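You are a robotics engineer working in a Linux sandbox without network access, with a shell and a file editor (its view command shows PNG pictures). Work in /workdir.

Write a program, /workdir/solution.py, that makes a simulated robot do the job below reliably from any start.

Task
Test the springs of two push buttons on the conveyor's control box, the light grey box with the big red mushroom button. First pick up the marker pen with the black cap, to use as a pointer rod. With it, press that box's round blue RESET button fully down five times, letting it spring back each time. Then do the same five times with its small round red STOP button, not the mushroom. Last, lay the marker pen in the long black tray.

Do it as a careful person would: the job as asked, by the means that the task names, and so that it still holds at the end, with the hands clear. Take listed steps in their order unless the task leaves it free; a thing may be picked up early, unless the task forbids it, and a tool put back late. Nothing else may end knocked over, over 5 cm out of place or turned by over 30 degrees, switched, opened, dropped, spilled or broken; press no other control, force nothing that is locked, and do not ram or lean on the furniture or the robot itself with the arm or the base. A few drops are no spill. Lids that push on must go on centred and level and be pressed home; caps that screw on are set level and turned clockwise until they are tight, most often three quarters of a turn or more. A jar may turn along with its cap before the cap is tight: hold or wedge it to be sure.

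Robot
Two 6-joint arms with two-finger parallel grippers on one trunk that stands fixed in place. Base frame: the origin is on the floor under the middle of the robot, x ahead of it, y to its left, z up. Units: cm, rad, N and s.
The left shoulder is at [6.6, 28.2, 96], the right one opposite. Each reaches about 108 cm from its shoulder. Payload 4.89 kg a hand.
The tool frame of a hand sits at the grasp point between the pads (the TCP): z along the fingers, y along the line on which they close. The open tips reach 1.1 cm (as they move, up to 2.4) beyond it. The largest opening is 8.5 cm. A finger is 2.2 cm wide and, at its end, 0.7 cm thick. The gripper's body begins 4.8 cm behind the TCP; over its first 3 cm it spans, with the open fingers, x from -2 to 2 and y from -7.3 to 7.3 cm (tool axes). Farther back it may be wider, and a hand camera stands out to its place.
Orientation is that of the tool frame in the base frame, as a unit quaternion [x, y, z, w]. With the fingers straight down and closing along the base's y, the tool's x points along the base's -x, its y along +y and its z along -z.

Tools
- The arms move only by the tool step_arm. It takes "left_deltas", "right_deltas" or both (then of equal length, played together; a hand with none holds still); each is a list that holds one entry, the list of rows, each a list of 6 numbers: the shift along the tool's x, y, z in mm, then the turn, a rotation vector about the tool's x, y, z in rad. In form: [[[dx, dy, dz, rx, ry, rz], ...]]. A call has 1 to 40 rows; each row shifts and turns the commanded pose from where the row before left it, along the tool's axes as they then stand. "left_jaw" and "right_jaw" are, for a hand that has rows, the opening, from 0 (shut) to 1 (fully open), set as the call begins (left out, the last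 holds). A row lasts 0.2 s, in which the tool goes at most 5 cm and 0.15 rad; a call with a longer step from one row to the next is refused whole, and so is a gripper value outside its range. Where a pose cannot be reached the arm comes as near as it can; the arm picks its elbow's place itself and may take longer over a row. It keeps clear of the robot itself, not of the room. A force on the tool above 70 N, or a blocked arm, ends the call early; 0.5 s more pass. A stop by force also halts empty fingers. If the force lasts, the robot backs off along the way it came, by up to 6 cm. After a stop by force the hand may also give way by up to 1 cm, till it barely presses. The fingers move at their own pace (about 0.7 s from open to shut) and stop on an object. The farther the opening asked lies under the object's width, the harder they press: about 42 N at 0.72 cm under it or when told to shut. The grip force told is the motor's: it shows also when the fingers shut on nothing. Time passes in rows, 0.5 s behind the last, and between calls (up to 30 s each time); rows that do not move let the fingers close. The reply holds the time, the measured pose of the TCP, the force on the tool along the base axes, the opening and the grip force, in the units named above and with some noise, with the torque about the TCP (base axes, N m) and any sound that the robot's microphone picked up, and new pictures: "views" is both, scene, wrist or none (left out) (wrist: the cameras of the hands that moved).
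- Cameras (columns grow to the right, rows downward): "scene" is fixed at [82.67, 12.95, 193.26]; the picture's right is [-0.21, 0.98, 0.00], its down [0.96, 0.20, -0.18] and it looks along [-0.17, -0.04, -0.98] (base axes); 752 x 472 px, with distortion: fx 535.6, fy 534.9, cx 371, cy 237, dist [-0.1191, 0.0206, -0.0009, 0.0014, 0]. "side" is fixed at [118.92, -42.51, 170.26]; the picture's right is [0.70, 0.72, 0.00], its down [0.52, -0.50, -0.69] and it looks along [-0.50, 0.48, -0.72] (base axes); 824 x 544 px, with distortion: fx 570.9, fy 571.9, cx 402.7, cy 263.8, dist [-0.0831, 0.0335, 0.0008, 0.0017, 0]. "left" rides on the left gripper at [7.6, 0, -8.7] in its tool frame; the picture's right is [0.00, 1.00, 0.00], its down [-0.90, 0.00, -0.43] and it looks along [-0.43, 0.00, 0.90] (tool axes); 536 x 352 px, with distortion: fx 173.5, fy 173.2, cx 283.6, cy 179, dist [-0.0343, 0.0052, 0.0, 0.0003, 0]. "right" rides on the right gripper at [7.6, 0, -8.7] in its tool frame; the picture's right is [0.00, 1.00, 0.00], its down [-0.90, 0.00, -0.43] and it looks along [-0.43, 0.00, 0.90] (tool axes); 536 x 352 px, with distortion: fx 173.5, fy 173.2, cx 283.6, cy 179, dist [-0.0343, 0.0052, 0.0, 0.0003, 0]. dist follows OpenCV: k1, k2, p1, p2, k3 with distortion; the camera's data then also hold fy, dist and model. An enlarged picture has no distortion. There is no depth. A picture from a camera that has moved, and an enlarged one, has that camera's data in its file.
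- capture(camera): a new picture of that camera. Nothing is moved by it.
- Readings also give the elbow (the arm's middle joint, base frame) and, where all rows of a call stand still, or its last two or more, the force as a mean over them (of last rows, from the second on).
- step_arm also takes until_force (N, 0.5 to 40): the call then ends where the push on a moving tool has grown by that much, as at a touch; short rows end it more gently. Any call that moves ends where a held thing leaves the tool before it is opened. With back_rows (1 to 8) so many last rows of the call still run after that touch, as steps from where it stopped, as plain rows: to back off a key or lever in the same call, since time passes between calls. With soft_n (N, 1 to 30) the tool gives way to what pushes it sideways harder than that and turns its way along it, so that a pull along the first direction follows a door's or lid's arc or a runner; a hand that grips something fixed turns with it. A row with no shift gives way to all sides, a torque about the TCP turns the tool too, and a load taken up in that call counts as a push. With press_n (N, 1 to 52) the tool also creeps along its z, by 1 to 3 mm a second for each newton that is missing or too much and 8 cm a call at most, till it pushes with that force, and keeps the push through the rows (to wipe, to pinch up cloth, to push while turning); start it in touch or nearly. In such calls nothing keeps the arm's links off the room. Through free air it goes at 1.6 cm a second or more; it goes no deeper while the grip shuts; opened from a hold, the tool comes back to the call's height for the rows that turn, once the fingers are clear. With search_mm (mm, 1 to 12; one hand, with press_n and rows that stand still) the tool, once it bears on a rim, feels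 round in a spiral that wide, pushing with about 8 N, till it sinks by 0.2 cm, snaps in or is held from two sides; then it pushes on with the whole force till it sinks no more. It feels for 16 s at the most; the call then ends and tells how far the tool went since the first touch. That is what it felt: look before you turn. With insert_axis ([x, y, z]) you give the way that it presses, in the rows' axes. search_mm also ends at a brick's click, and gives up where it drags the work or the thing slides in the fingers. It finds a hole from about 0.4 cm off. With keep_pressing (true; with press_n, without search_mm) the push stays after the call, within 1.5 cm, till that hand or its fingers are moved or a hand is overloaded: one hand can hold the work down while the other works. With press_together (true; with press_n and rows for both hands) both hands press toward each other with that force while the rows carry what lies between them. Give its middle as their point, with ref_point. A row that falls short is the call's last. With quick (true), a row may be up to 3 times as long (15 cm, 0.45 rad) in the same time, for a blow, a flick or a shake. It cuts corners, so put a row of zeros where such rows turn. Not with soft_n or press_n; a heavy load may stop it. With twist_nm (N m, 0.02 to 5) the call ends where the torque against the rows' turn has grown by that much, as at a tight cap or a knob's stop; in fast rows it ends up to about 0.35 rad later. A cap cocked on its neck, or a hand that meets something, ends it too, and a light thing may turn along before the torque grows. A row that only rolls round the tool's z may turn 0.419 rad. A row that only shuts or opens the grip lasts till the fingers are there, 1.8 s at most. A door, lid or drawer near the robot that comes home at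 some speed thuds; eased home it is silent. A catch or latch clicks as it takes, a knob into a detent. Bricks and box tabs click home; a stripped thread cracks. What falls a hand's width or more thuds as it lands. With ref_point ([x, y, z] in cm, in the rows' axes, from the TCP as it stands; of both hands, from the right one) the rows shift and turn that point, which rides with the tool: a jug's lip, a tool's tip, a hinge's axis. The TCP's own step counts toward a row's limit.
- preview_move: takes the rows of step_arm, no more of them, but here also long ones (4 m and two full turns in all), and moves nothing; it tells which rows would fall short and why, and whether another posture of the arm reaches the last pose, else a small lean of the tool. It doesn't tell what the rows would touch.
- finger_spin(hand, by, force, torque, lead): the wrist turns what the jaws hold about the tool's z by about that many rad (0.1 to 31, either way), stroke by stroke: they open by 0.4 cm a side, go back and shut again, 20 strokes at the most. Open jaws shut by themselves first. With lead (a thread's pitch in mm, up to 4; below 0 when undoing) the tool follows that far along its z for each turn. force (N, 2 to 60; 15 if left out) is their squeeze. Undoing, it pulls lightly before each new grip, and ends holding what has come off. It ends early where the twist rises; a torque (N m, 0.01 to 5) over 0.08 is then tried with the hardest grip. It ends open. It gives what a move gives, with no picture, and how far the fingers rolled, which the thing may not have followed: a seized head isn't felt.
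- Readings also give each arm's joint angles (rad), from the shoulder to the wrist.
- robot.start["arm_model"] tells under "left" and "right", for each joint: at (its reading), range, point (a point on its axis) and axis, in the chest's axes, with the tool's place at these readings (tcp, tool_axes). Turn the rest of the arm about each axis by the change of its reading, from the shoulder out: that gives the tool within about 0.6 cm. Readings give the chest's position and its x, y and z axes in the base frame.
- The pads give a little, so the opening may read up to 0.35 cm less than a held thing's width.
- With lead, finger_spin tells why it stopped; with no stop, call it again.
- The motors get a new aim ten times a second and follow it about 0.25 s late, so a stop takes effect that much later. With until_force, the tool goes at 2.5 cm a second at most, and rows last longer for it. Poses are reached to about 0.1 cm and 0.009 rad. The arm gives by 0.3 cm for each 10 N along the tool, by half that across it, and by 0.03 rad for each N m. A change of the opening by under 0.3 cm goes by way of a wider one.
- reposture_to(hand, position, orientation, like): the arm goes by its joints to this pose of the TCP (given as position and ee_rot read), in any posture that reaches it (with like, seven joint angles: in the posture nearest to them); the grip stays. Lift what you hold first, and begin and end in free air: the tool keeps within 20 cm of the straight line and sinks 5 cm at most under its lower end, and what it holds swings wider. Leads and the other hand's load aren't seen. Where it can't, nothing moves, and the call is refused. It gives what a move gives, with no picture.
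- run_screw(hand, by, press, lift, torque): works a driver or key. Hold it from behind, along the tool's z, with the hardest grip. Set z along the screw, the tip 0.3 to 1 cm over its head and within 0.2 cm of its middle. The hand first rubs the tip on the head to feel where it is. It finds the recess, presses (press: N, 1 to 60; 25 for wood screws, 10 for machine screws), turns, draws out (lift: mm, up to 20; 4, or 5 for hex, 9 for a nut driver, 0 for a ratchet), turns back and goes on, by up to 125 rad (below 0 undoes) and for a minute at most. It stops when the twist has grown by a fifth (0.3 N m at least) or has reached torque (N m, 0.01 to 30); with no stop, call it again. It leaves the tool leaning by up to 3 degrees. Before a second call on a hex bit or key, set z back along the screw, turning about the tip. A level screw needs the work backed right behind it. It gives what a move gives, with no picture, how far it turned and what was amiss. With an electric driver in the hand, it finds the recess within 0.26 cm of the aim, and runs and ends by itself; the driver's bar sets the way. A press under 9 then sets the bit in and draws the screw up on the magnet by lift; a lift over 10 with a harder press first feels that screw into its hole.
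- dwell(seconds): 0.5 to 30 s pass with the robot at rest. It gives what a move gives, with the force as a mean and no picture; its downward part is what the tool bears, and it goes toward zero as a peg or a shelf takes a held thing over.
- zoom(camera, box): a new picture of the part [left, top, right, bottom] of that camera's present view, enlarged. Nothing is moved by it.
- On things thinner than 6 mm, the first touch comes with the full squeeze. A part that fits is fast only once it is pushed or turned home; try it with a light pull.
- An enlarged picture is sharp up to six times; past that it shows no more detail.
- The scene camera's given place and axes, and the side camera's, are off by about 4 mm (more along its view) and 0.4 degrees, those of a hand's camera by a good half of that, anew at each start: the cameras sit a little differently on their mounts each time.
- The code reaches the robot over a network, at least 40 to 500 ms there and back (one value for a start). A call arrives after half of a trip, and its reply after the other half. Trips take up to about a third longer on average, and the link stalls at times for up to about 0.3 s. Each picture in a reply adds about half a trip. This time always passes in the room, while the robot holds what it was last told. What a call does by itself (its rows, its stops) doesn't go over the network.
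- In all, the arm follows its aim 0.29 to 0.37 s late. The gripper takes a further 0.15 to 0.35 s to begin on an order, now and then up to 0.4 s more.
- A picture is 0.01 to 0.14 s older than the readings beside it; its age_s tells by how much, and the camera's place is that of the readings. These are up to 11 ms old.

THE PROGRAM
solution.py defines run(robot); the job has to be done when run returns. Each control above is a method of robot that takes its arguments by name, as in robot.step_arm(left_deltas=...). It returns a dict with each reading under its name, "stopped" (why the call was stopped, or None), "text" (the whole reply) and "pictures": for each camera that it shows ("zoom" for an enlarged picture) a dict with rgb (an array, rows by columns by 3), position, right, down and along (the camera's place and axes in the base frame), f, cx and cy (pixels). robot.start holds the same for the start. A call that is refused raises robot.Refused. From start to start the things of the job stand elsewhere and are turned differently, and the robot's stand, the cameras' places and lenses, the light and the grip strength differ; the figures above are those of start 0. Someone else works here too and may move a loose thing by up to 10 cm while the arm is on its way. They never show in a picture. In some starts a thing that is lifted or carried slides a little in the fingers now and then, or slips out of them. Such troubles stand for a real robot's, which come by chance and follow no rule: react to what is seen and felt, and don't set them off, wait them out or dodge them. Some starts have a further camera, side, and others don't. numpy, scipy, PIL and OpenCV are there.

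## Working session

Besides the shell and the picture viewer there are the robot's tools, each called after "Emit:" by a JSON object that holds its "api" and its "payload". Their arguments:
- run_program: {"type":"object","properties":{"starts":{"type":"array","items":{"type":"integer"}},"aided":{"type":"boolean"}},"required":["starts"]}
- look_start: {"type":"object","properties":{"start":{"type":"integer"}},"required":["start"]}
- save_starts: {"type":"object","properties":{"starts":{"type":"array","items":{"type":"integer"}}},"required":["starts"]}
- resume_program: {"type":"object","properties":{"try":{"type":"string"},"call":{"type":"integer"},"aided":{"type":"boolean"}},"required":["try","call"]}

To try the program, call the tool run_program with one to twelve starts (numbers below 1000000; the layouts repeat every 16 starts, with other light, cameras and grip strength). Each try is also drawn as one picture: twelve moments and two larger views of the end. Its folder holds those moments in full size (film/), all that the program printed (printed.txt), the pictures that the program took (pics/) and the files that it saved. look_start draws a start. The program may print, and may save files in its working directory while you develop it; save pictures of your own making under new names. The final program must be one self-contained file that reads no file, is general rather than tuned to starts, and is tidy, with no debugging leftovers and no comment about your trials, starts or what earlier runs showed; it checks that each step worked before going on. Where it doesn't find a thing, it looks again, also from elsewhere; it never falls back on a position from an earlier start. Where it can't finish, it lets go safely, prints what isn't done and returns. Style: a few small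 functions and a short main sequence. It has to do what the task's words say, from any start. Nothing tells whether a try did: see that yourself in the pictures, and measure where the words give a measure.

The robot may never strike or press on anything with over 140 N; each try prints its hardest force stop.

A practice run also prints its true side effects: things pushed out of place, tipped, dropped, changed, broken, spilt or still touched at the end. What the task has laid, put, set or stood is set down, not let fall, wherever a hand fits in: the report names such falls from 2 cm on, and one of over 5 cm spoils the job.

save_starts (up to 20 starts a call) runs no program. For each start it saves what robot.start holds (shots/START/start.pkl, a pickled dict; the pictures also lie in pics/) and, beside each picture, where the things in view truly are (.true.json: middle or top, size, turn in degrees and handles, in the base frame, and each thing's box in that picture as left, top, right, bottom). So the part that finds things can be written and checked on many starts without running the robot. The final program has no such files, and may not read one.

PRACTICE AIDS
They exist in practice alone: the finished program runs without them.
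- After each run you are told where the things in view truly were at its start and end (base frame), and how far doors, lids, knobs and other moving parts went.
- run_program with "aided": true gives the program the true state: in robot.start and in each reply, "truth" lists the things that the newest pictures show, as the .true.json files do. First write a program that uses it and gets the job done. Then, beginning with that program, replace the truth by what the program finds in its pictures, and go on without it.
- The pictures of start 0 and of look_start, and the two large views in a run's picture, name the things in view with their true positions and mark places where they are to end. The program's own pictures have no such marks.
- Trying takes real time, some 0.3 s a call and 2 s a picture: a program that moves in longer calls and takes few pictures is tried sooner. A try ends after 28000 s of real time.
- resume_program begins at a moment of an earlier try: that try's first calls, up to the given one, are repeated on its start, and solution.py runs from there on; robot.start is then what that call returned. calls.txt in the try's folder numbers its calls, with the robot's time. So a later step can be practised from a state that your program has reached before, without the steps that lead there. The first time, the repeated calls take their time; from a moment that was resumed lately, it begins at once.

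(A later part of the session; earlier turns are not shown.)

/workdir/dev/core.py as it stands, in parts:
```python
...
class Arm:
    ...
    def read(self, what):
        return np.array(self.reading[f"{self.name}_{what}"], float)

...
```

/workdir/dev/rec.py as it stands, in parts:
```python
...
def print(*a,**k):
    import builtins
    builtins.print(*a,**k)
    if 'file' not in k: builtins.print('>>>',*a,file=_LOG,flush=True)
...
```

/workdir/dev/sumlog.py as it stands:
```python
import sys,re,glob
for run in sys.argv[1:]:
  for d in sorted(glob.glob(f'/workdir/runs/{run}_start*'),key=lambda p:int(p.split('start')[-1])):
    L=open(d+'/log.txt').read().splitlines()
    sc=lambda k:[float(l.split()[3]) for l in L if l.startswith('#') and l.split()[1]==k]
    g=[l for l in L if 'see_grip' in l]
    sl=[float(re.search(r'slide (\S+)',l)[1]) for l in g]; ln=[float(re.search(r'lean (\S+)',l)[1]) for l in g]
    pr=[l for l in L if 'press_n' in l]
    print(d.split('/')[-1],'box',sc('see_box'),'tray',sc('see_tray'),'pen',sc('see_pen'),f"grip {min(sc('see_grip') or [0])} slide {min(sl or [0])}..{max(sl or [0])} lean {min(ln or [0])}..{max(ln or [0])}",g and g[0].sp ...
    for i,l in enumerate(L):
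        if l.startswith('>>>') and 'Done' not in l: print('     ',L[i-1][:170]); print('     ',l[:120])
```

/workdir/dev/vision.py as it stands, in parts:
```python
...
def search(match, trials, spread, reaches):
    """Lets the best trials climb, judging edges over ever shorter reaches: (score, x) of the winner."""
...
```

Emit:
{"api": "run_program", "payload": {"starts": [36,37,38,39,40,41,42,43,44,45,46,47], "aided": true}}

```text
start 36: the program ran to its end; ended at 176 s after 77 calls; force stops 0; side effects: none; picture: runs/017_start36/film.png
truly, at the start (base frame, cm): marker pen middle [62.9, -0.9, 80.9], turned -19.0 degrees; reset button middle [81.2, 11.0, 86.8], slid to -0.0 (shut 0.0, open 0.4); belt stop button middle [74.0, 11.0, 86.8], slid to -0.0 (shut 0.0, open 0.4); black parts tray top [78.6, -15.6, 80.4], turned -167.0 degrees; main switch middle [74.5, 23.5, 87.4], turned to 90.0 degrees (shut 0.0, open 90.0); kitchen scale tare button middle [71.4, 34.5, 81.9], slid to -0.0 (shut 0.0, open 0.2); belt start button middle [74.0, 16.5, 86.8], slid to -0.0 (shut 0.0, open 0.4); emergency stop button middle [83.5, 23.5, 88.9], slid to 0.0 (shut 0.0, open 0.8); belt speed dial middle [81.2, 16.5, 87.2], turned to 90.0 degrees (shut 0.0, open 180.0); kitchen scale middle [80.0, 40.0, 80.9], turned -90.0 degrees; belt direction switch middle [72.8, 5.0, 88.6], turned to -25.0 degrees (shut -25.0, open 25.0); radio module middle [58.0, -46.5, 81.5], turned -90.0 degrees; parts tray middle [78.6, -15.6, 81.1], turned -167.0 degrees
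truly, at the end (base frame, cm): marker pen middle [73.8, -15.6, 81.3], turned 37.0 degrees; reset button middle [81.2, 11.0, 86.8], slid to -0.0 (shut 0.0, open 0.4); belt stop button middle [74.0, 11.0, 86.8], slid to -0.0 (shut 0.0, open 0.4); black parts tray top [78.6, -15.6, 80.4], turned -167.0 degrees; radio module middle [58.0, -46.5, 81.5], turned -90.0 degrees
truly, parts that move: reset button slides from 0 (shut) to 4 (open) mm: -0 at the start, -0 to 4 on the way, -0 at the end; belt stop button slides from 0 (shut) to 4 (open) mm: -0 at the start, -0 to 4 on the way, -0 at the end; main switch turns from 0 (shut) to 90 (open) degrees: 90 at the start, 90 to 90 on the way, 90 at the end; kitchen scale tare button slides from 0 (shut) to 2 (open) mm: -0 at the start, -0 to -0 on the way, -0 at the end; belt start button slides from 0 (shut) to 4 (open) mm: -0 at the start, -0 to -0 on the way, -0 at the end; emergency stop button slides from 0 (shut) to 8 (open) mm: 0 at the start, 0 to 0 on the way, 0 at the end; belt speed dial turns from 0 (shut) to 180 (open) degrees: 90 at the start, 90 to 90 on the way, 90 at the end; belt direction switch turns from -25 (shut) to 25 (open) degrees: -25 at the start, -25 to -25 on the way, -25 at the end
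Done.

start 37: the program ran to its end; ended at 179 s after 83 calls; force stops 0; side effects: none; picture: runs/017_start37/film.png
truly, at the start (base frame, cm): marker pen middle [67.6, 10.2, 80.9], turned -100.0 degrees; reset button middle [86.2, 16.0, 86.8], slid to -0.0 (shut 0.0, open 0.4); belt stop button middle [79.0, 16.0, 86.8], slid to -0.0 (shut 0.0, open 0.4); black parts tray top [72.3, -20.5, 80.4], turned -123.0 degrees; main switch middle [79.5, 28.5, 87.4], turned to 90.0 degrees (shut 0.0, open 90.0); belt start button middle [79.0, 21.5, 86.8], slid to -0.0 (shut 0.0, open 0.4); belt direction switch middle [77.8, 10.0, 88.6], turned to -25.0 degrees (shut -25.0, open 25.0)
truly, at the end (base frame, cm): marker pen middle [72.9, -19.9, 81.3], turned 70.0 degrees; reset button middle [86.2, 16.0, 86.8], slid to -0.0 (shut 0.0, open 0.4); belt stop button middle [79.0, 16.0, 86.8], slid to -0.0 (shut 0.0, open 0.4); black parts tray top [72.3, -20.5, 80.4], turned -123.0 degrees; radio module middle [48.6, -45.0, 81.5], turned -90.0 degrees
truly, parts that move: reset button slides from 0 (shut) to 4 (open) mm: -0 at the start, -0 to 4 on the way, -0 at the end; belt stop button slides from 0 (shut) to 4 (open) mm: -0 at the start, -0 to 4 on the way, -0 at the end; main switch turns from 0 (shut) to 90 (open) degrees: 90 at the start, 90 to 90 on the way, 90 at the end; belt start button slides from 0 (shut) to 4 (open) mm: -0 at the start, -0 to -0 on the way, -0 at the end; belt direction switch turns from -25 (shut) to 25 (open) degrees: -25 at the start, -25 to -25 on the way, -25 at the end; shuttle switch turns from -25 (shut) to 25 (open) degrees: -25 at the start, -25 to -25 on the way, -25 at the end; belt speed dial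 turns from 0 (shut) to 180 (open) degrees: 90 at the start, 90 to 90 on the way, 90 at the end; emergency stop button slides from 0 (shut) to 8 (open) mm: 0 at the start, 0 to 0 on the way, 0 at the end
Done.

start 38: the program ran to its end; ended at 171 s after 84 calls; force stops 0; side effects: none; picture: runs/017_start38/film.png
truly, at the start (base frame, cm): marker pen middle [58.4, -3.1, 80.9], turned 114.0 degrees; reset button middle [86.2, 16.0, 86.8], slid to -0.0 (shut 0.0, open 0.4); belt stop button middle [79.0, 16.0, 86.8], slid to -0.0 (shut 0.0, open 0.4); black parts tray top [60.3, -21.9, 80.4], turned 167.0 degrees; main switch middle [79.5, 28.5, 87.4], turned to 90.0 degrees (shut 0.0, open 90.0); belt start button middle [79.0, 21.5, 86.8], slid to -0.0 (shut 0.0, open 0.4); parts tray middle [60.3, -21.9, 81.1], turned 167.0 degrees; belt direction switch middle [77.8, 10.0, 88.6], turned to -25.0 degrees (shut -25.0, open 25.0); kitchen scale tare button middle [76.4, 39.5, 81.9], slid to -0.0 (shut 0.0, open 0.2); belt speed dial middle [86.2, 21.5, 87.2], turned to 90.0 degrees (shut 0.0, open 180.0); emergency stop button middle [88.5, 28.5, 88.9], slid to 0.0 (shut 0.0, open 0.8); shuttle switch middle [85.3, 10.0, 88.6], turned to -25.0 degrees (shut -25.0, open 25.0)
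truly, at the end (base frame, cm): marker pen middle [60.1, -22.0, 81.3], turned -14.0 degrees; reset button middle [86.2, 16.0, 86.8], slid to -0.0 (shut 0.0, open 0.4); belt stop button middle [79.0, 16.0, 86.8], slid to -0.0 (shut 0.0, open 0.4); black parts tray top [60.3, -21.9, 80.4], turned 167.0 degrees
truly, parts that move: reset button slides from 0 (shut) to 4 (open) mm: -0 at the start, -0 to 4 on the way, -0 at the end; belt stop button slides from 0 (shut) to 4 (open) mm: -0 at the start, -0 to 4 on the way, -0 at the end; main switch turns from 0 (shut) to 90 (open) degrees: 90 at the start, 90 to 90 on the way, 90 at the end; belt start button slides from 0 (shut) to 4 (open) mm: -0 at the start, -0 to -0 on the way, -0 at the end; belt direction switch turns from -25 (shut) to 25 (open) degrees: -25 at the start, -25 to -25 on the way, -25 at the end; kitchen scale tare button slides from 0 (shut) to 2 (open) mm: -0 at the start, -0 to -0 on the way, -0 at the end; belt speed dial turns from 0 (shut) to 180 (open) degrees: 90 at the start, 90 to 90 on the way, 90 at the end; emergency stop button slides from 0 (shut) to 8 (open) mm: 0 at the start, 0 to 0 on the way, 0 at the end
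Done.

start 39: the program ran to its end; ended at 273 s after 112 calls; force stops 0; side effects: marker pen was let fall 4 cm into its place; picture: runs/017_start39/film.png
truly, at the start (base frame, cm): marker pen middle [62.1, -17.1, 80.9], turned -85.0 degrees; reset button middle [91.2, 16.0, 86.8], slid to -0.0 (shut 0.0, open 0.4); belt stop button middle [84.0, 16.0, 86.8], slid to -0.0 (shut 0.0, open 0.4); black parts tray top [83.8, -9.0, 80.4], turned 89.0 degrees
truly, at the end (base frame, cm): marker pen middle [83.4, -9.4, 81.3], turned -79.0 degrees; reset button middle [91.2, 16.0, 86.8], slid to -0.0 (shut 0.0, open 0.4); belt stop button middle [84.0, 16.0, 86.8], slid to -0.0 (shut 0.0, open 0.4); black parts tray top [83.8, -9.0, 80.4], turned 89.0 degrees; radio module middle [58.8, -45.0, 81.5], turned -90.0 degrees
truly, parts that move: reset button slides from 0 (shut) to 4 (open) mm: -0 at the start, -0 to 4 on the way, -0 at the end; belt stop button slides from 0 (shut) to 4 (open) mm: -0 at the start, -0 to 4 on the way, -0 at the end; belt direction switch turns from -25 (shut) to 25 (open) degrees: -25 at the start, -25 to -25 on the way, -25 at the end; belt start button slides from 0 (shut) to 4 (open) mm: -0 at the start, -0 to -0 on the way, -0 at the end; shuttle switch turns from -25 (shut) to 25 (open) degrees: -25 at the start, -25 to -25 on the way, -25 at the end; main switch turns from 0 (shut) to 90 (open) degrees: 90 at the start, 90 to 90 on the way, 90 at the end; belt speed dial turns from 0 (shut) to 180 (open) degrees: 90 at the start, 90 to 90 on the way, 90 at the end; emergency stop button slides from 0 (shut) to 8 (open) mm: 0 at the start, 0 to 0 on the way, 0 at the end
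Trying again: the pen slipped out of the fingers
Trying again: the left arm did not get to [ 38.  58. 118.]: stopped in row 1 (left hand): the held thing left the tool; the commanded pose is now the measured one
Trying again: the pen does not sit well in the fingers
Done.

start 40: the program ran to its end; ended at 166 s after 84 calls; force stops 0; side effects: none; picture: runs/017_start40/film.png
truly, at the start (base frame, cm): marker pen middle [52.2, -12.8, 80.9], turned 54.0 degrees; reset button middle [81.2, 21.0, 86.8], slid to -0.0 (shut 0.0, open 0.4); belt stop button middle [74.0, 21.0, 86.8], slid to -0.0 (shut 0.0, open 0.4); black parts tray top [76.7, -9.0, 80.4], turned -77.0 degrees; main switch middle [74.5, 33.5, 87.4], turned to 90.0 degrees (shut 0.0, open 90.0); belt start button middle [74.0, 26.5, 86.8], slid to -0.0 (shut 0.0, open 0.4); belt direction switch middle [72.8, 15.0, 88.6], turned to -25.0 degrees (shut -25.0, open 25.0); belt speed dial middle [81.2, 26.5, 87.2], turned to 90.0 degrees (shut 0.0, open 180.0); emergency stop button middle [83.5, 33.5, 88.9], slid to 0.0 (shut 0.0, open 0.8); kitchen scale tare button middle [71.4, 44.5, 81.9], slid to -0.0 (shut 0.0, open 0.2); shuttle switch middle [80.3, 15.0, 88.6], turned to -25.0 degrees (shut -25.0, open 25.0)
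truly, at the end (base frame, cm): marker pen middle [75.0, -9.8, 81.3], turned -65.0 degrees; reset button middle [81.2, 21.0, 86.8], slid to -0.0 (shut 0.0, open 0.4); belt stop button middle [74.0, 21.0, 86.8], slid to -0.0 (shut 0.0, open 0.4); black parts tray top [76.7, -9.0, 80.4], turned -77.0 degrees
truly, parts that move: reset button slides from 0 (shut) to 4 (open) mm: -0 at the start, -0 to 4 on the way, -0 at the end; belt stop button slides from 0 (shut) to 4 (open) mm: -0 at the start, -0 to 4 on the way, -0 at the end; main switch turns from 0 (shut) to 90 (open) degrees: 90 at the start, 90 to 90 on the way, 90 at the end; belt start button slides from 0 (shut) to 4 (open) mm: -0 at the start, -0 to -0 on the way, -0 at the end; belt direction switch turns from -25 (shut) to 25 (open) degrees: -25 at the start, -25 to -25 on the way, -25 at the end; belt speed dial turns from 0 (shut) to 180 (open) degrees: 90 at the start, 90 to 90 on the way, 90 at the end; emergency stop button slides from 0 (shut) to 8 (open) mm: 0 at the start, 0 to 0 on the way, 0 at the end; kitchen scale tare button slides from 0 (shut) to 2 (open) mm: -0 at the start, -0 to -0 on the way, -0 at the end
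Done.

start 41: the program ran to its end; ended at 162 s after 82 calls; force stops 0; side effects: none; picture: runs/017_start41/film.png
truly, at the start (base frame, cm): marker pen middle [50.8, 12.1, 80.9], turned 8.0 degrees; reset button middle [86.2, 16.0, 86.8], slid to -0.0 (shut 0.0, open 0.4); belt stop button middle [79.0, 16.0, 86.8], slid to -0.0 (shut 0.0, open 0.4); black parts tray top [99.0, -20.4, 93.3], turned -10.0 degrees
truly, at the end (base frame, cm): marker pen middle [98.4, -20.8, 94.2], turned -22.0 degrees; reset button middle [86.2, 16.0, 86.8], slid to -0.0 (shut 0.0, open 0.4); belt stop button middle [79.0, 16.0, 86.8], slid to -0.0 (shut 0.0, open 0.4); black parts tray top [99.0, -20.4, 93.3], turned -10.0 degrees; radio module middle [63.0, -50.5, 81.5], turned -90.0 degrees
truly, parts that move: reset button slides from 0 (shut) to 4 (open) mm: -0 at the start, -0 to 4 on the way, -0 at the end; belt stop button slides from 0 (shut) to 4 (open) mm: -0 at the start, -0 to 4 on the way, -0 at the end; belt direction switch turns from -25 (shut) to 25 (open) degrees: -25 at the start, -25 to -25 on the way, -25 at the end; belt start button slides from 0 (shut) to 4 (open) mm: -0 at the start, -0 to -0 on the way, -0 at the end; main switch turns from 0 (shut) to 90 (open) degrees: 90 at the start, 90 to 90 on the way, 90 at the end; shuttle switch turns from -25 (shut) to 25 (open) degrees: -25 at the start, -25 to -25 on the way, -25 at the end; belt speed dial turns from 0 (shut) to 180 (open) degrees: 90 at the start, 90 to 90 on the way, 90 at the end; emergency stop button slides from 0 (shut) to 8 (open) mm: 0 at the start, 0 to 0 on the way, 0 at the end
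Done.

start 42: the program ran to its end; ended at 197 s after 88 calls; force stops 0; side effects: none; picture: runs/017_start42/film.png
truly, at the start (base frame, cm): marker pen middle [59.9, 22.1, 80.9], turned 9.0 degrees; reset button middle [86.2, 21.0, 86.8], slid to -0.0 (shut 0.0, open 0.4); belt stop button middle [79.0, 21.0, 86.8], slid to -0.0 (shut 0.0, open 0.4); black parts tray top [57.0, 2.0, 80.4], turned 1.0 degrees; parts tray middle [57.0, 2.0, 81.1], turned 1.0 degrees
truly, at the end (base frame, cm): marker pen middle [57.5, 2.3, 81.3], turned 169.0 degrees; reset button middle [86.2, 21.0, 86.8], slid to -0.0 (shut 0.0, open 0.4); belt stop button middle [79.0, 21.0, 86.8], slid to -0.0 (shut 0.0, open 0.4); black parts tray top [57.0, 2.0, 80.4], turned 1.0 degrees; radio module middle [49.5, -40.0, 81.5], turned -90.0 degrees
truly, parts that move: reset button slides from 0 (shut) to 4 (open) mm: -0 at the start, -0 to 4 on the way, -0 at the end; belt stop button slides from 0 (shut) to 4 (open) mm: -0 at the start, -0 to 4 on the way, -0 at the end; belt direction switch turns from -25 (shut) to 25 (open) degrees: -25 at the start, -25 to -25 on the way, -25 at the end; belt start button slides from 0 (shut) to 4 (open) mm: -0 at the start, -0 to -0 on the way, -0 at the end; shuttle switch turns from -25 (shut) to 25 (open) degrees: -25 at the start, -25 to -25 on the way, -25 at the end; main switch turns from 0 (shut) to 90 (open) degrees: 90 at the start, 90 to 90 on the way, 90 at the end; belt speed dial turns from 0 (shut) to 180 (open) degrees: 90 at the start, 90 to 90 on the way, 90 at the end; emergency stop button slides from 0 (shut) to 8 (open) mm: 0 at the start, 0 to 0 on the way, 0 at the end
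Trying again: the fingers met something above the pen
Done.

start 43: the program ran to its end; ended at 196 s after 80 calls; force stops 0; side effects: none; picture: runs/017_start43/film.png
truly, at the start (base frame, cm): marker pen middle [64.7, -7.5, 80.9], turned -154.0 degrees; reset button middle [91.2, 21.0, 86.8], slid to -0.0 (shut 0.0, open 0.4); belt stop button middle [84.0, 21.0, 86.8], slid to -0.0 (shut 0.0, open 0.4); black parts tray top [86.9, -11.8, 80.4], turned -82.0 degrees
truly, at the end (base frame, cm): marker pen middle [85.5, -11.9, 81.3], turned -69.0 degrees; reset button middle [91.2, 21.0, 86.8], slid to -0.0 (shut 0.0, open 0.4); belt stop button middle [84.0, 21.0, 86.8], slid to -0.0 (shut 0.0, open 0.4); black parts tray top [86.9, -11.8, 80.4], turned -82.0 degrees
truly, parts that move: reset button slides from 0 (shut) to 4 (open) mm: -0 at the start, -0 to 4 on the way, -0 at the end; belt stop button slides from 0 (shut) to 4 (open) mm: -0 at the start, -0 to 4 on the way, -0 at the end; belt direction switch turns from -25 (shut) to 25 (open) degrees: -25 at the start, -25 to -25 on the way, -25 at the end; belt start button slides from 0 (shut) to 4 (open) mm: -0 at the start, -0 to -0 on the way, -0 at the end; shuttle switch turns from -25 (shut) to 25 (open) degrees: -25 at the start, -25 to -25 on the way, -25 at the end; main switch turns from 0 (shut) to 90 (open) degrees: 90 at the start, 90 to 90 on the way, 90 at the end; belt speed dial turns from 0 (shut) to 180 (open) degrees: 90 at the start, 90 to 90 on the way, 90 at the end; emergency stop button slides from 0 (shut) to 8 (open) mm: 0 at the start, 0 to 0 on the way, 0 at the end
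Done.

start 44: the program ran to its end; ended at 188 s after 84 calls; force stops 0; side effects: none; picture: runs/017_start44/film.png
truly, at the start (base frame, cm): marker pen middle [50.4, 25.9, 80.9], turned -40.0 degrees; reset button middle [81.2, 21.0, 86.8], slid to -0.0 (shut 0.0, open 0.4); belt stop button middle [74.0, 21.0, 86.8], slid to -0.0 (shut 0.0, open 0.4); black parts tray top [80.5, -11.2, 80.4], turned 144.0 degrees; main switch middle [74.5, 33.5, 87.4], turned to 90.0 degrees (shut 0.0, open 90.0); kitchen scale tare button middle [71.4, 44.5, 81.9], slid to -0.0 (shut 0.0, open 0.2); belt start button middle [74.0, 26.5, 86.8], slid to -0.0 (shut 0.0, open 0.4); emergency stop button middle [83.5, 33.5, 88.9], slid to 0.0 (shut 0.0, open 0.8); belt speed dial middle [81.2, 26.5, 87.2], turned to 90.0 degrees (shut 0.0, open 180.0); belt direction switch middle [72.8, 15.0, 88.6], turned to -25.0 degrees (shut -25.0, open 25.0); kitchen scale middle [80.0, 50.0, 80.9], turned -90.0 degrees
truly, at the end (base frame, cm): marker pen middle [75.8, -9.5, 81.3], turned -60.0 degrees; reset button middle [81.2, 21.0, 86.8], slid to -0.0 (shut 0.0, open 0.4); belt stop button middle [74.0, 21.0, 86.8], slid to -0.0 (shut 0.0, open 0.4); black parts tray top [80.5, -11.2, 80.4], turned 144.0 degrees; radio module middle [53.9, -40.0, 81.5], turned -90.0 degrees
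truly, parts that move: reset button slides from 0 (shut) to 4 (open) mm: -0 at the start, -0 to 4 on the way, -0 at the end; belt stop button slides from 0 (shut) to 4 (open) mm: -0 at the start, -0 to 4 on the way, -0 at the end; main switch turns from 0 (shut) to 90 (open) degrees: 90 at the start, 90 to 90 on the way, 90 at the end; kitchen scale tare button slides from 0 (shut) to 2 (open) mm: -0 at the start, -0 to -0 on the way, -0 at the end; belt start button slides from 0 (shut) to 4 (open) mm: -0 at the start, -0 to -0 on the way, -0 at the end; emergency stop button slides from 0 (shut) to 8 (open) mm: 0 at the start, 0 to 0 on the way, 0 at the end; belt speed dial turns from 0 (shut) to 180 (open) degrees: 90 at the start, 90 to 90 on the way, 90 at the end; belt direction switch turns from -25 (shut) to 25 (open) degrees: -25 at the start, -25 to -25 on the way, -25 at the end
Trying again: the pen was not where it had been seen
Done.

start 45: the program ran to its end; ended at 172 s after 90 calls; force stops 0; side effects: none; picture: runs/017_start45/film.png
truly, at the start (base frame, cm): marker pen middle [55.0, -1.1, 80.9], turned -171.0 degrees; reset button middle [91.2, 11.0, 86.8], slid to -0.0 (shut 0.0, open 0.4); belt stop button middle [84.0, 11.0, 86.8], slid to -0.0 (shut 0.0, open 0.4); black parts tray top [78.4, -22.9, 80.4], turned -39.0 degrees; main switch middle [84.5, 23.5, 87.4], turned to 90.0 degrees (shut 0.0, open 90.0); kitchen scale tare button middle [81.4, 34.5, 81.9], slid to -0.0 (shut 0.0, open 0.2); belt start button middle [84.0, 16.5, 86.8], slid to -0.0 (shut 0.0, open 0.4); emergency stop button middle [93.5, 23.5, 88.9], slid to 0.0 (shut 0.0, open 0.8); belt direction switch middle [82.8, 5.0, 88.6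], turned to -25.0 degrees (shut -25.0, open 25.0); belt speed dial middle [91.2, 16.5, 87.2], turned to 90.0 degrees (shut 0.0, open 180.0)
truly, at the end (base frame, cm): marker pen middle [77.4, -23.1, 81.3], turned -63.0 degrees; reset button middle [91.2, 11.0, 86.8], slid to -0.0 (shut 0.0, open 0.4); belt stop button middle [84.0, 11.0, 86.8], slid to -0.0 (shut 0.0, open 0.4); black parts tray top [78.4, -22.9, 80.4], turned -39.0 degrees; radio module middle [53.6, -50.0, 81.5], turned -90.0 degrees
truly, parts that move: reset button slides from 0 (shut) to 4 (open) mm: -0 at the start, -0 to 4 on the way, -0 at the end; belt stop button slides from 0 (shut) to 4 (open) mm: -0 at the start, -0 to 4 on the way, -0 at the end; main switch turns from 0 (shut) to 90 (open) degrees: 90 at the start, 90 to 90 on the way, 90 at the end; kitchen scale tare button slides from 0 (shut) to 2 (open) mm: -0 at the start, -0 to -0 on the way, -0 at the end; belt start button slides from 0 (shut) to 4 (open) mm: -0 at the start, -0 to -0 on the way, -0 at the end; emergency stop button slides from 0 (shut) to 8 (open) mm: 0 at the start, 0 to 0 on the way, 0 at the end; belt direction switch turns from -25 (shut) to 25 (open) degrees: -25 at the start, -25 to -25 on the way, -25 at the end; belt speed dial turns from 0 (shut) to 180 (open) degrees: 90 at the start, 90 to 90 on the way, 90 at the end
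Done.

start 46: the program ran to its end; ended at 174 s after 92 calls; force stops 0; side effects: none; picture: runs/017_start46/film.png
truly, at the start (base frame, cm): marker pen middle [60.5, 14.0, 80.9], turned -57.0 degrees; reset button middle [81.2, 16.0, 86.8], slid to -0.0 (shut 0.0, open 0.4); belt stop button middle [74.0, 16.0, 86.8], slid to -0.0 (shut 0.0, open 0.4); black parts tray top [67.9, -22.8, 80.4], turned 62.0 degrees; main switch middle [74.5, 28.5, 87.4], turned to 90.0 degrees (shut 0.0, open 90.0); kitchen scale tare button middle [71.4, 39.5, 81.9], slid to -0.0 (shut 0.0, open 0.2); belt start button middle [74.0, 21.5, 86.8], slid to -0.0 (shut 0.0, open 0.4); emergency stop button middle [83.5, 28.5, 88.9], slid to 0.0 (shut 0.0, open 0.8); parts tray middle [67.9, -22.8, 81.1], turned 62.0 degrees; kitchen scale middle [80.0, 45.0, 80.9], turned -90.0 degrees; belt speed dial middle [81.2, 21.5, 87.2], turned to 90.0 degrees (shut 0.0, open 180.0); belt direction switch middle [72.8, 10.0, 88.6], turned to -25.0 degrees (shut -25.0, open 25.0); batch card middle [76.0, 64.0, 80.0], turned -5.0 degrees
truly, at the end (base frame, cm): marker pen middle [68.0, -22.8, 81.3], turned -106.0 degrees; reset button middle [81.2, 16.0, 86.8], slid to -0.0 (shut 0.0, open 0.4); belt stop button middle [74.0, 16.0, 86.8], slid to -0.0 (shut 0.0, open 0.4); black parts tray top [67.9, -22.8, 80.4], turned 62.0 degrees; radio module middle [46.5, -45.0, 81.5], turned -90.0 degrees
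truly, parts that move: reset button slides from 0 (shut) to 4 (open) mm: -0 at the start, -0 to 4 on the way, -0 at the end; belt stop button slides from 0 (shut) to 4 (open) mm: -0 at the start, -0 to 4 on the way, -0 at the end; main switch turns from 0 (shut) to 90 (open) degrees: 90 at the start, 90 to 90 on the way, 90 at the end; kitchen scale tare button slides from 0 (shut) to 2 (open) mm: -0 at the start, -0 to -0 on the way, -0 at the end; belt start button slides from 0 (shut) to 4 (open) mm: -0 at the start, -0 to -0 on the way, -0 at the end; emergency stop button slides from 0 (shut) to 8 (open) mm: 0 at the start, 0 to 0 on the way, 0 at the end; belt speed dial turns from 0 (shut) to 180 (open) degrees: 90 at the start, 90 to 90 on the way, 90 at the end; belt direction switch turns from -25 (shut) to 25 (open) degrees: -25 at the start, -25 to -25 on the way, -25 at the end
Done.

start 47: the program ran to its end; ended at 260 s after 130 calls; force stops 0; side effects: none; picture: runs/017_start47/film.png
truly, at the start (base frame, cm): marker pen middle [57.7, -16.5, 80.9], turned 61.0 degrees; reset button middle [91.2, 11.0, 86.8], slid to -0.0 (shut 0.0, open 0.4); belt stop button middle [84.0, 11.0, 86.8], slid to -0.0 (shut 0.0, open 0.4); black parts tray top [90.9, -19.3, 80.4], turned -23.0 degrees; belt direction switch middle [82.8, 5.0, 88.6], turned to -25.0 degrees (shut -25.0, open 25.0); belt start button middle [84.0, 16.5, 86.8], slid to -0.0 (shut 0.0, open 0.4); main switch middle [84.5, 23.5, 87.4], turned to 90.0 degrees (shut 0.0, open 90.0)
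truly, at the end (base frame, cm): marker pen middle [85.1, -16.8, 81.3], turned -60.0 degrees; reset button middle [91.2, 11.0, 86.8], slid to -0.0 (shut 0.0, open 0.4); belt stop button middle [84.0, 11.0, 86.8], slid to -0.0 (shut 0.0, open 0.4); black parts tray top [90.9, -19.3, 80.4], turned -23.0 degrees
truly, parts that move: reset button slides from 0 (shut) to 4 (open) mm: -0 at the start, -0 to 4 on the way, -0 at the end; belt stop button slides from 0 (shut) to 4 (open) mm: -0 at the start, -0 to 4 on the way, -0 at the end; belt direction switch turns from -25 (shut) to 25 (open) degrees: -25 at the start, -25 to -25 on the way, -25 at the end; belt start button slides from 0 (shut) to 4 (open) mm: -0 at the start, -0 to -0 on the way, -0 at the end; main switch turns from 0 (shut) to 90 (open) degrees: 90 at the start, 90 to 90 on the way, 90 at the end; shuttle switch turns from -25 (shut) to 25 (open) degrees: -25 at the start, -25 to -25 on the way, -25 at the end; belt speed dial turns from 0 (shut) to 180 (open) degrees: 90 at the start, 90 to 90 on the way, 90 at the end; emergency stop button slides from 0 (shut) to 8 (open) mm: 0 at the start, 0 to 0 on the way, 0 at the end
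Trying again: the pen could not be aimed at RESET
Done.
```

```bash
cd /workdir; python dev/sumlog.py 017 | cut -c1-230; grep -B3 -A30 "slipped" runs/017_start39/log.txt | cut -c1-230
```

```text
017_start36 box [0.8, 0.88, 0.84] tray [0.62, 0.22, 0.56] pen [0.69, 0.69, 0.66] grip 0.33 slide -0.07..0.09 lean 38.6..40.5 right  end 1 presses 10 clicks 10
017_start37 box [0.88, 0.89, 0.82] tray [0.71, 0.6, 0.71] pen [0.68, 0.77, 0.66] grip 0.28 slide 0.16..0.66 lean 44.7..48.0 left end -1 presses 10 clicks 10
017_start38 box [0.8, 0.91, 0.81] tray [0.85, 0.65, 0.85] pen [0.65, 0.72, 0.67] grip 0.31 slide 0.09..0.36 lean 39.0..40.7 left  end 1 presses 10 clicks 10
017_start39 box [0.86, 0.9, 0.86] tray [0.63, 0.63, 0.63, 0.59, 0.64] pen [0.55, 0.64, 0.62, 0.82, 0.61, 0.81, 0.61] grip 0.1 slide -0.26..0.24 lean 37.5..42.2 left  end 1 presses 10 clicks 10
        #73 t=149.9 left 7 {'press_n': 9} p=[82.24, 16.01, 94.71] F=[-0.3, 0.0, 9.4] w=1.69 click  [84.7, 16.1, 93.7] [-0.0, 0.4]
      >>> Trying again: the pen slipped out of the fingers
        #78 t=161.3 left 31 {} p=[83.37, -8.31, 89.29] F=[0.0, -0.6, -0.2] w=0.02  stopped in row 1 (left hand): the held thing left the tool;  [83.6, -9.3, 81.3] 
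      >>> Trying again: the left arm did not get to [ 38.  58. 118.]: stopped in row 1 (left hand): the held thing left the to
        #90 t=204.4 left 4 {'left_jaw': 0.32941176470588235} p=[83.38, -8.61, 83.23] F=[0.2, 0.0, -0.2] w=2.77   [83.5, -9.4, 81.3] 
      >>> Trying again: the pen does not sit well in the fingers
017_start40 box [0.91, 0.88, 0.87] tray [0.7, 0.4, 0.7] pen [0.73, 0.73, 0.72] grip 0.35 slide 0.18..0.65 lean 39.1..40.4 left  end 1 presses 10 clicks 10
017_start41 box [0.74, 0.91, 0.86] tray [0.63, 0.62, 0.62] pen [0.66, 0.7, 0.61] grip 0.35 slide 0.03..0.23 lean 40.1..41.9 right  end 1 presses 10 clicks 10
017_start42 box [0.87, 0.87, 0.8] tray [0.79, 0.79, 0.61, 0.79] pen [0.68, 0.69, 0.68, 0.68, 0.7] grip 0.34 slide 0.01..0.29 lean 38.5..39.7 right  end 1 presses 10 clicks 10
        #14 t=56.0 right 34 {'until_force': 4} p=[59.61, 22.26, 84.0] F=[0.7, 0.0, 1.9] w=3.94  stopped in row 16 (right hand): the force on the tool change [64.1, 24.9, 80.9] 
      >>> Trying again: the fingers met something above the pen
017_start43 box [0.84, 0.88, 0.81] tray [0.67, 0.44, 0.67] pen [0.7, 0.7, 0.66] grip 0.36 slide 0.16..0.3 lean 39.0..39.9 left  end 1 presses 10 clicks 10
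017_start44 box [0.9, 0.9, 0.82] tray [0.56, 0.57, 0.24, 0.57] pen [0.67, 0.27, 0.68, 0.76, 0.63] grip 0.35 slide 0.29..0.4 lean 32.3..33.6 right  end 1 presses 10 clicks 10
      #12 see_pen right 0.27 err [6.68, -6.13, -0.02] 176.0 pitch -0.0 true [46.2, 32.7, 80.9] -39.0 0 at [52.9, 26.6, 80.9] [-0.73, 0.68, -0.0] (2.5s)
      >>> Trying again: the pen was not where it had been seen
017_start45 box [0.85, 0.84, 0.76] tray [0.73, 0.38, 0.73] pen [0.41, 0.59, 0.56, 0.7] grip 0.31 slide -0.21..-0.12 lean 38.2..41.8 left  end 1 presses 10 clicks 10
017_start46 box [0.8, 0.89, 0.82] tray [0.71, 0.65, 0.72] pen [0.73, 0.7, 0.6] grip 0.34 slide -0.01..0.19 lean 38.4..41.9 left  end 1 presses 10 clicks 10
017_start47 box [0.91, 0.91, 0.83] tray [0.58, 0.57, 0.29, 0.53] pen [0.68, 0.75, 0.71, 0.76, 0.63] grip 0.31 slide -0.0..0.25 lean 37.4..42.6 left  end 1 presses 10 clicks 10
      #62 see_grip left 0.33 err along -0.01 back 0.03 y -0.10 tilt est 84.4 true 89 yaw -176.0 | slide 0.17 lean 37.4 end 1 (0.5s)
      >>> Trying again: the pen could not be aimed at RESET
  #69 t=144.2 left 7 {'press_n': 9} p=[82.27, 15.94, 94.71] F=[-0.1, -0.3, 7.8] w=1.69 click  [84.8, 16.1, 93.7] [-0.0, 0.4]
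#72 see_grip left 0.37 err along -0.12 back 0.65 y -0.10 tilt est 89.5 true 90 yaw -47.0 | slide 0.17 lean 40.6 end 1 (1.0s)
  #73 t=149.9 left 7 {'press_n': 9} p=[82.24, 16.01, 94.71] F=[-0.3, 0.0, 9.4] w=1.69 click  [84.7, 16.1, 93.7] [-0.0, 0.4]
>>> Trying again: the pen slipped out of the fingers
  #78 t=161.3 left 31 {} p=[83.37, -8.31, 89.29] F=[0.0, -0.6, -0.2] w=0.02  stopped in row 1 (left hand): the held thing left the tool;  [83.6, -9.3, 81.3] 
>>> Trying again: the left arm did not get to [ 38.  58. 118.]: stopped in row 1 (left hand): the held thing left the tool; the commanded pose is now the measured one
#80 see_tray scene 0.63 err [-0.33, -0.19, -0.72] -0.3 at [83.5, -9.2, 79.3] 89 (4.1s)
#81 see_pen scene 0.62 err [0.3, -0.15, -0.72] 5.9 pitch -0.0 true [83.6, -9.3, 81.3] -78.0 18 at [83.9, -9.4, 80.6] [0.31, -0.95, -0.0] (3.4s)
  #82 t=188.0 left 31 {'left_jaw': 0.47058823529411764} p=[83.72, -8.78, 89.28] F=[-0.2, 0.4, -0.6] w=4.01   [83.6, -9.3, 81.3] 
#83 see_pen left 0.82 err [0.02, -0.06, -0.73] 0.2 pitch 3.9 true [83.6, -9.3, 81.3] -78.0 18 at [83.6, -9.4, 80.6] [0.21, -0.98, 0.07] (2.4s)
  #86 t=198.1 left 34 {'until_force': 4} p=[83.39, -8.57, 82.78] F=[0.7, -0.7, 0.9] w=4.01  stopped in row 21 (left hand): the force on the tool changed [83.6, -9.3, 81.2] 
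  #88 t=201.6 left 4 {'left_jaw': 0.0} p=[83.43, -8.56, 82.94] F=[-0.4, 0.6, 0.4] w=1.69   [83.5, -9.4, 81.3] 
#89 see_grip left 0.10 err along -0.06 back -0.19 y -0.11 tilt est 2.3 true 17 yaw -78.0 | slide -0.05 lean 41.5 end 1 (0.6s)
  #90 t=204.4 left 4 {'left_jaw': 0.32941176470588235} p=[83.38, -8.61, 83.23] F=[0.2, 0.0, -0.2] w=2.77   [83.5, -9.4, 81.3] 
>>> Trying again: the pen does not sit well in the fingers
#93 see_tray scene 0.63 err [-0.31, -0.25, -0.72] -0.3 at [83.5, -9.3, 79.3] 89 (2.8s)
#94 see_pen scene 0.61 err [0.28, -0.18, -0.72] 5.6 pitch 0.0 true [83.5, -9.4, 81.3] -78.0 18 at [83.8, -9.6, 80.6] [0.3, -0.95, 0.0] (2.3s)
  #95 t=230.7 left 31 {'left_jaw': 0.47058823529411764} p=[83.38, -8.94, 89.6] F=[-0.1, 0.4, 0.3] w=3.95   [83.5, -9.4, 81.3] 
#96 see_pen left 0.81 err [0.05, -0.04, -0.79] -0.1 pitch 3.7 true [83.5, -9.4, 81.3] -78.0 18 at [83.5, -9.4, 80.5] [0.21, -0.98, 0.06] (1.8s)
  #98 t=239.2 left 34 {'until_force': 4} p=[83.38, -8.76, 82.76] F=[-0.2, 0.8, 0.8] w=3.95  stopped in row 20 (left hand): the force on the tool changed [83.5, -9.4, 81.2] 
  #100 t=242.7 left 4 {'left_jaw': 0.0} p=[83.37, -8.76, 82.97] F=[0.2, -0.3, 0.3] w=1.68   [83.4, -9.4, 81.3] 
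#101 see_grip left 0.12 err along -0.06 back -0.10 y -0.10 tilt est 3.8 true 18 yaw -79.0 | slide -0.26 lean 40.1 end 1 (0.7s)
#104 see_tray left 0.59 err [-0.2, -0.3, -0.72] -0.6 at [83.6, -9.3, 79.3] 88 (1.4s)
  #107 t=256.4 left 31 {'until_force': 3} p=[83.45, -8.88, 83.57] F=[0.5, -0.5, 1.1] w=1.68  stopped in row 16 (left hand): the force on the tool changed [83.4, -9.4, 81.3] 
  #108 t=258.1 left 4 {'left_jaw': 0.32941176470588235} p=[83.34, -8.91, 83.87] F=[0.6, -0.5, 0.0] w=2.79   [83.4, -9.4, 81.3] 
#111 see_tray scene 0.64 err [-0.31, -0.26, -0.72] -0.3 at [83.5, -9.3, 79.3] 89 (4.5s)
#112 see_pen scene 0.61 err [0.36, -0.17, -0.72] 5.4 pitch 0.0 true [83.4, -9.4, 81.3] -79.0 18 at [83.8, -9.6, 80.6] [0.28, -0.96, 0.0] (3.0s)
>>> Done.
```

```bash
cd /workdir; sed -n 70,84p runs/017_start39/calls.txt | cut -c1-260; grep -n "see_box" runs/017_start*/log.txt | grep -v scene | cut -c1-120
```

```text
70 145.4 s step_arm
71 146.5 s step_arm
72 146.8 s zoom
73 149.9 s step_arm
74 151.1 s step_arm
75 152.2 s step_arm
76 153.3 s step_arm
77 160.3 s step_arm
78 161.3 s step_arm
79 168.6 s step_arm
80 169.0 s zoom
81 173.1 s zoom
82 188.0 s step_arm
83 188.3 s zoom
84 192.0 s step_arm
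runs/017_start36/log.txt:2:#5 see_box left 0.88 err [0.24, -0.27, 0.37] yaw -0.3 at [74.24, 10.73, 80.37] (1.8s)
runs/017_start36/log.txt:3:#7 see_box left 0.84 err [-0.28, 0.35, -0.24] yaw -0.5 at [73.72, 11.35, 79.76] (2.2s)
runs/017_start37/log.txt:2:#5 see_box left 0.89 err [-0.0, 0.19, 0.27] yaw 0.1 at [79.0, 16.19, 80.27] (0.8s)
runs/017_start37/log.txt:3:#7 see_box left 0.82 err [-0.03, -0.11, -0.12] yaw -0.4 at [78.97, 15.89, 79.88] (0.6s)
runs/017_start38/log.txt:2:#5 see_box left 0.91 err [-0.09, 0.12, 0.19] yaw 0.1 at [78.91, 16.12, 80.19] (1.7s)
runs/017_start38/log.txt:3:#7 see_box left 0.81 err [0.04, -0.39, -0.22] yaw -0.3 at [79.04, 15.61, 79.78] (0.9s)
runs/017_start39/log.txt:2:#5 see_box left 0.90 err [0.02, 0.27, -0.5] yaw 0.1 at [84.02, 16.27, 79.5] (1.0s)
runs/017_start39/log.txt:3:#7 see_box left 0.86 err [0.06, -0.32, -0.93] yaw -0.3 at [84.06, 15.68, 79.07] (0.6s)
runs/017_start40/log.txt:2:#5 see_box left 0.88 err [-0.27, -0.14, 0.31] yaw 0.2 at [73.73, 20.86, 80.31] (1.0s)
runs/017_start40/log.txt:3:#7 see_box left 0.87 err [-0.03, -0.2, -0.05] yaw 0.4 at [73.97, 20.8, 79.95] (1.1s)
runs/017_start41/log.txt:2:#5 see_box left 0.91 err [-0.21, -0.05, 0.07] yaw 0.3 at [78.79, 15.95, 80.07] (0.9s)
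runs/017_start41/log.txt:3:#7 see_box left 0.86 err [0.1, -0.02, -0.34] yaw -0.1 at [79.1, 15.98, 79.66] (1.0s)
runs/017_start42/log.txt:2:#5 see_box left 0.87 err [0.09, 0.04, -0.3] yaw -0.2 at [79.09, 21.04, 79.7] (1.1s)
runs/017_start42/log.txt:3:#7 see_box left 0.80 err [0.16, 0.09, -0.64] yaw -0.4 at [79.16, 21.09, 79.36] (1.1s)
runs/017_start43/log.txt:2:#5 see_box left 0.88 err [0.26, -0.07, 0.16] yaw 0.2 at [84.26, 20.93, 80.16] (1.0s)
runs/017_start43/log.txt:3:#7 see_box left 0.81 err [-0.13, 0.08, -0.2] yaw -0.1 at [83.87, 21.08, 79.8] (1.1s)
runs/017_start44/log.txt:2:#5 see_box left 0.90 err [0.07, -0.32, 0.09] yaw -0.0 at [74.07, 20.68, 80.09] (0.8s)
runs/017_start44/log.txt:3:#7 see_box left 0.82 err [-0.01, 0.39, -0.13] yaw -0.2 at [73.99, 21.39, 79.87] (1.0s)
runs/017_start45/log.txt:2:#5 see_box left 0.84 err [0.02, -0.18, -0.75] yaw -0.2 at [84.02, 10.82, 79.25] (1.1s)
runs/017_start45/log.txt:3:#7 see_box left 0.76 err [0.29, -0.05, -0.95] yaw -0.4 at [84.29, 10.95, 79.05] (0.7s)
runs/017_start46/log.txt:2:#5 see_box left 0.89 err [0.17, 0.13, -0.76] yaw -0.1 at [74.17, 16.13, 79.24] (1.0s)
runs/017_start46/log.txt:3:#7 see_box left 0.82 err [0.25, 0.04, -0.95] yaw -0.8 at [74.25, 16.04, 79.05] (0.9s)
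runs/017_start47/log.txt:2:#5 see_box left 0.91 err [-0.12, 0.28, -0.46] yaw -0.1 at [83.88, 11.28, 79.54] (1.1s)
runs/017_start47/log.txt:3:#7 see_box left 0.83 err [0.53, -0.3, -0.63] yaw -0.3 at [84.53, 10.7, 79.37] (1.0s)
```

```bash
cd /workdir; grep -v "^  #.*press_n" runs/017_start47/log.txt | sed -n 8,60p | cut -c1-170
```

```text
  #15 t=62.4 left 34 {'until_force': 4} p=[57.39, -17.4, 82.4] F=[-0.4, -1.0, 1.1] w=4.01  stopped in row 22 (left hand): the force on the tool changed [57.7, -16.5, 80.9
  #17 t=65.6 left 4 {'left_jaw': 0.0} p=[57.26, -17.38, 82.54] F=[-0.7, 0.3, 1.7] w=1.71   [57.9, -16.6, 80.9] 
#18 see_grip left 0.32 err along 0.02 back -0.34 y -0.18 tilt est 0.1 true 3 yaw 61.0 | slide 0.25 lean 41.7 end 1 (2.1s)
#22 see_grip left 0.34 err along -0.07 back -0.35 y -0.12 tilt est 89.5 true 90 yaw -72.0 | slide 0.11 lean 42.2 end 1 (0.8s)
#25 see_grip left 0.35 err along -0.07 back -0.01 y -0.13 tilt est 87.0 true 90 yaw 165.0 | slide 0.15 lean 39.2 end 1 (0.8s)
#27 see_grip left 0.34 err along -0.10 back -0.27 y -0.06 tilt est 87.8 true 93 yaw 3.0 | slide 0.11 lean 41.3 end 1 (0.9s)
#29 see_grip left 0.35 err along -0.11 back 0.05 y -0.06 tilt est 87.3 true 90 yaw -21.0 | slide 0.12 lean 38.6 end 1 (1.0s)
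#35 see_grip left 0.32 err along -0.10 back -0.32 y -0.14 tilt est 86.8 true 93 yaw -1.0 | slide 0.12 lean 41.5 end 1 (1.1s)
#37 see_grip left 0.34 err along -0.07 back -0.02 y -0.08 tilt est 87.5 true 90 yaw 156.0 | slide 0.09 lean 39.3 end 1 (1.8s)
#39 see_grip left 0.33 err along -0.14 back -0.30 y -0.10 tilt est 87.3 true 92 yaw -5.0 | slide 0.07 lean 42.2 end 1 (1.1s)
#44 see_grip left 0.35 err along -0.14 back -0.01 y -0.12 tilt est 86.7 true 90 yaw -167.0 | slide 0.04 lean 38.6 end 1 (1.6s)
#46 see_grip left 0.33 err along -0.12 back 0.04 y -0.08 tilt est 89.4 true 93 yaw 4.0 | slide 0.09 lean 38.0 end 1 (0.9s)
#50 see_grip left 0.34 err along -0.17 back -0.02 y -0.12 tilt est 89.4 true 93 yaw 12.0 | slide 0.06 lean 39.0 end 1 (0.7s)
#55 see_grip left 0.31 err along -0.11 back -0.26 y -0.10 tilt est 87.1 true 93 yaw 14.0 | slide 0.08 lean 41.7 end 1 (0.5s)
#57 see_grip left 0.33 err along -0.06 back -0.02 y -0.14 tilt est 87.3 true 90 yaw 173.0 | slide 0.15 lean 39.2 end 1 (2.0s)
#59 see_grip left 0.31 err along -0.04 back -0.38 y -0.12 tilt est 86.7 true 92 yaw -9.0 | slide 0.21 lean 42.6 end 1 (0.9s)
#62 see_grip left 0.33 err along -0.01 back 0.03 y -0.10 tilt est 84.4 true 89 yaw -176.0 | slide 0.17 lean 37.4 end 1 (0.5s)
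>>> Trying again: the pen could not be aimed at RESET
  #65 t=132.9 left 34 {'until_force': 3} p=[70.2, 10.06, 82.97] F=[0.3, -0.9, -0.4] w=1.71  stopped in row 17 (left hand): the force on the tool changed [70.5, 10.9, 81.3
  #66 t=134.5 left 4 {'left_jaw': 0.32941176470588235} p=[70.19, 10.07, 83.34] F=[0.3, 0.1, 0.1] w=2.74   [70.5, 10.8, 80.9] 
#69 see_tray scene 0.57 err [0.03, 0.05, -0.55] -0.3 at [90.9, -19.2, 79.5] 157 (3.1s)
#70 see_pen scene 0.71 err [0.13, 0.05, -0.55] 1.1 pitch 0.0 true [70.5, 10.8, 80.9] 80.0 0 at [70.6, 10.9, 80.4] [0.15, 0.99, 0.0] (4.7s)
  #71 t=158.8 left 24 {'left_jaw': 0.47058823529411764} p=[70.66, 10.11, 89.32] F=[0.1, -0.2, 1.1] w=4.04   [70.5, 10.8, 80.9] 
#72 see_pen left 0.76 err [0.16, 0.02, -0.46] 0.4 pitch 0.1 true [70.5, 10.8, 80.9] 80.0 0 at [70.7, 10.8, 80.4] [0.17, 0.99, 0.0] (2.7s)
  #74 t=167.8 left 34 {'until_force': 4} p=[70.46, 9.92, 82.42] F=[0.6, 0.7, 0.9] w=4.04  stopped in row 22 (left hand): the force on the tool changed [70.5, 10.8, 80.9] 
  #76 t=171.0 left 4 {'left_jaw': 0.0} p=[70.46, 9.92, 82.63] F=[0.6, 0.6, 0.4] w=1.68   [70.7, 10.8, 80.9] 
#77 see_grip left 0.33 err along -0.03 back -0.22 y -0.09 tilt est 0.7 true 6 yaw 80.0 | slide 0.16 lean 40.7 end 1 (0.7s)
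#83 see_grip left 0.32 err along -0.21 back 0.06 y -0.20 tilt est 88.8 true 89 yaw -160.0 | slide -0.00 lean 39.4 end 1 (0.5s)
#86 see_grip left 0.33 err along -0.22 back 0.08 y -0.17 tilt est 89.4 true 91 yaw -7.0 | slide -0.00 lean 40.0 end 1 (0.9s)
#93 see_grip left 0.39 err along -0.03 back -0.24 y -0.14 tilt est 89.2 true 90 yaw 133.0 | slide 0.20 lean 41.1 end 1 (0.7s)
#95 see_grip left 0.37 err along -0.02 back -0.16 y -0.17 tilt est 89.3 true 89 yaw 171.0 | slide 0.18 lean 41.7 end 1 (0.7s)
#99 see_grip left 0.36 err along -0.09 back -0.19 y -0.19 tilt est 89.2 true 89 yaw 159.0 | slide 0.10 lean 40.6 end 1 (0.6s)
#104 see_grip left 0.35 err along -0.00 back -0.19 y -0.14 tilt est 89.2 true 89 yaw 153.0 | slide 0.17 lean 41.5 end 1 (0.7s)
#110 see_grip left 0.37 err along -0.12 back -0.19 y -0.09 tilt est 89.2 true 88 yaw 177.0 | slide 0.08 lean 40.8 end 1 (1.0s)
#115 see_grip left 0.36 err along 0.01 back -0.16 y -0.09 tilt est 89.1 true 89 yaw 152.0 | slide 0.17 lean 41.4 end 1 (0.7s)
#121 see_tray left 0.29 err [-0.89, -0.41, -0.55] -0.3 at [90.0, -19.7, 79.5] 157 (0.9s)
  #125 t=243.9 left 31 {'until_force': 3} p=[84.85, -15.95, 83.16] F=[-1.0, -0.8, 0.1] w=1.68  stopped in row 20 (left hand): the force on the tool changed [85.2, -16.8, 
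  #126 t=245.5 left 4 {'left_jaw': 0.32941176470588235} p=[84.8, -15.93, 83.52] F=[-0.7, -1.2, 0.3] w=2.85   [85.1, -16.8, 81.3] 
#129 see_tray scene 0.53 err [-0.0, 0.28, -0.55] 1.3 at [90.9, -19.0, 79.5] 158 (4.4s)
#130 see_pen scene 0.63 err [0.67, 0.15, -0.55] 6.0 pitch -0.0 true [85.1, -16.8, 81.3] -60.0 0 at [85.8, -16.7, 80.8] [0.59, -0.81, -0.0] (4.4s)
>>> Done.
```

```bash
cd /workdir; python - <<'E'
import glob,re,numpy as np
Z=[];A=[];P=[]
for f in sorted(glob.glob('runs/01[3-7]_start*/log.txt')):
    L=open(f).read().splitlines()
    z=[eval(re.search(r'err (\[.*?\])',l)[1]) for l in L if 'see_box left' in l and 'err' in l]
    al=[float(re.search(r'along (\S+)',l)[1]) for l in L if 'see_grip' in l and 'err' in l]
    if z and al:
        m=np.mean(z,0); Z.append((round(m[2],2),round(np.hypot(*m[:2]),2),round(np.median(al),2),f.split('/')[1]))
for z in sorted(Z)[:8]+sorted(Z)[-4:]: print(z)
print(len(Z),np.mean([z[0] for z in Z]),np.std([z[0] for z in Z]),max(z[1] for z in Z))
E
```

```text
(np.float64(-0.86), np.float64(0.23), np.float64(0.15), '017_start46')
(np.float64(-0.85), np.float64(0.19), np.float64(0.35), '017_start45')
(np.float64(-0.72), np.float64(0.05), np.float64(-0.12), '017_start39')
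(np.float64(-0.67), np.float64(0.21), np.float64(-0.02), '016_start32')
(np.float64(-0.56), np.float64(0.12), np.float64(0.12), '015_start24')
(np.float64(-0.55), np.float64(0.21), np.float64(-0.08), '017_start47')
(np.float64(-0.47), np.float64(0.14), np.float64(0.38), '017_start42')
(np.float64(-0.44), np.float64(0.1), np.float64(-0.05), '016_start30')
(np.float64(0.24), np.float64(0.15), np.float64(-0.11), '013_start10')
(np.float64(0.25), np.float64(0.61), np.float64(0.12), '013_start12')
(np.float64(0.29), np.float64(0.5), np.float64(-0.02), '013_start8')
(np.float64(0.36), np.float64(0.48), np.float64(-0.05), '013_start14')
45 -0.1328888888888889 0.2947889808148815 0.61
```

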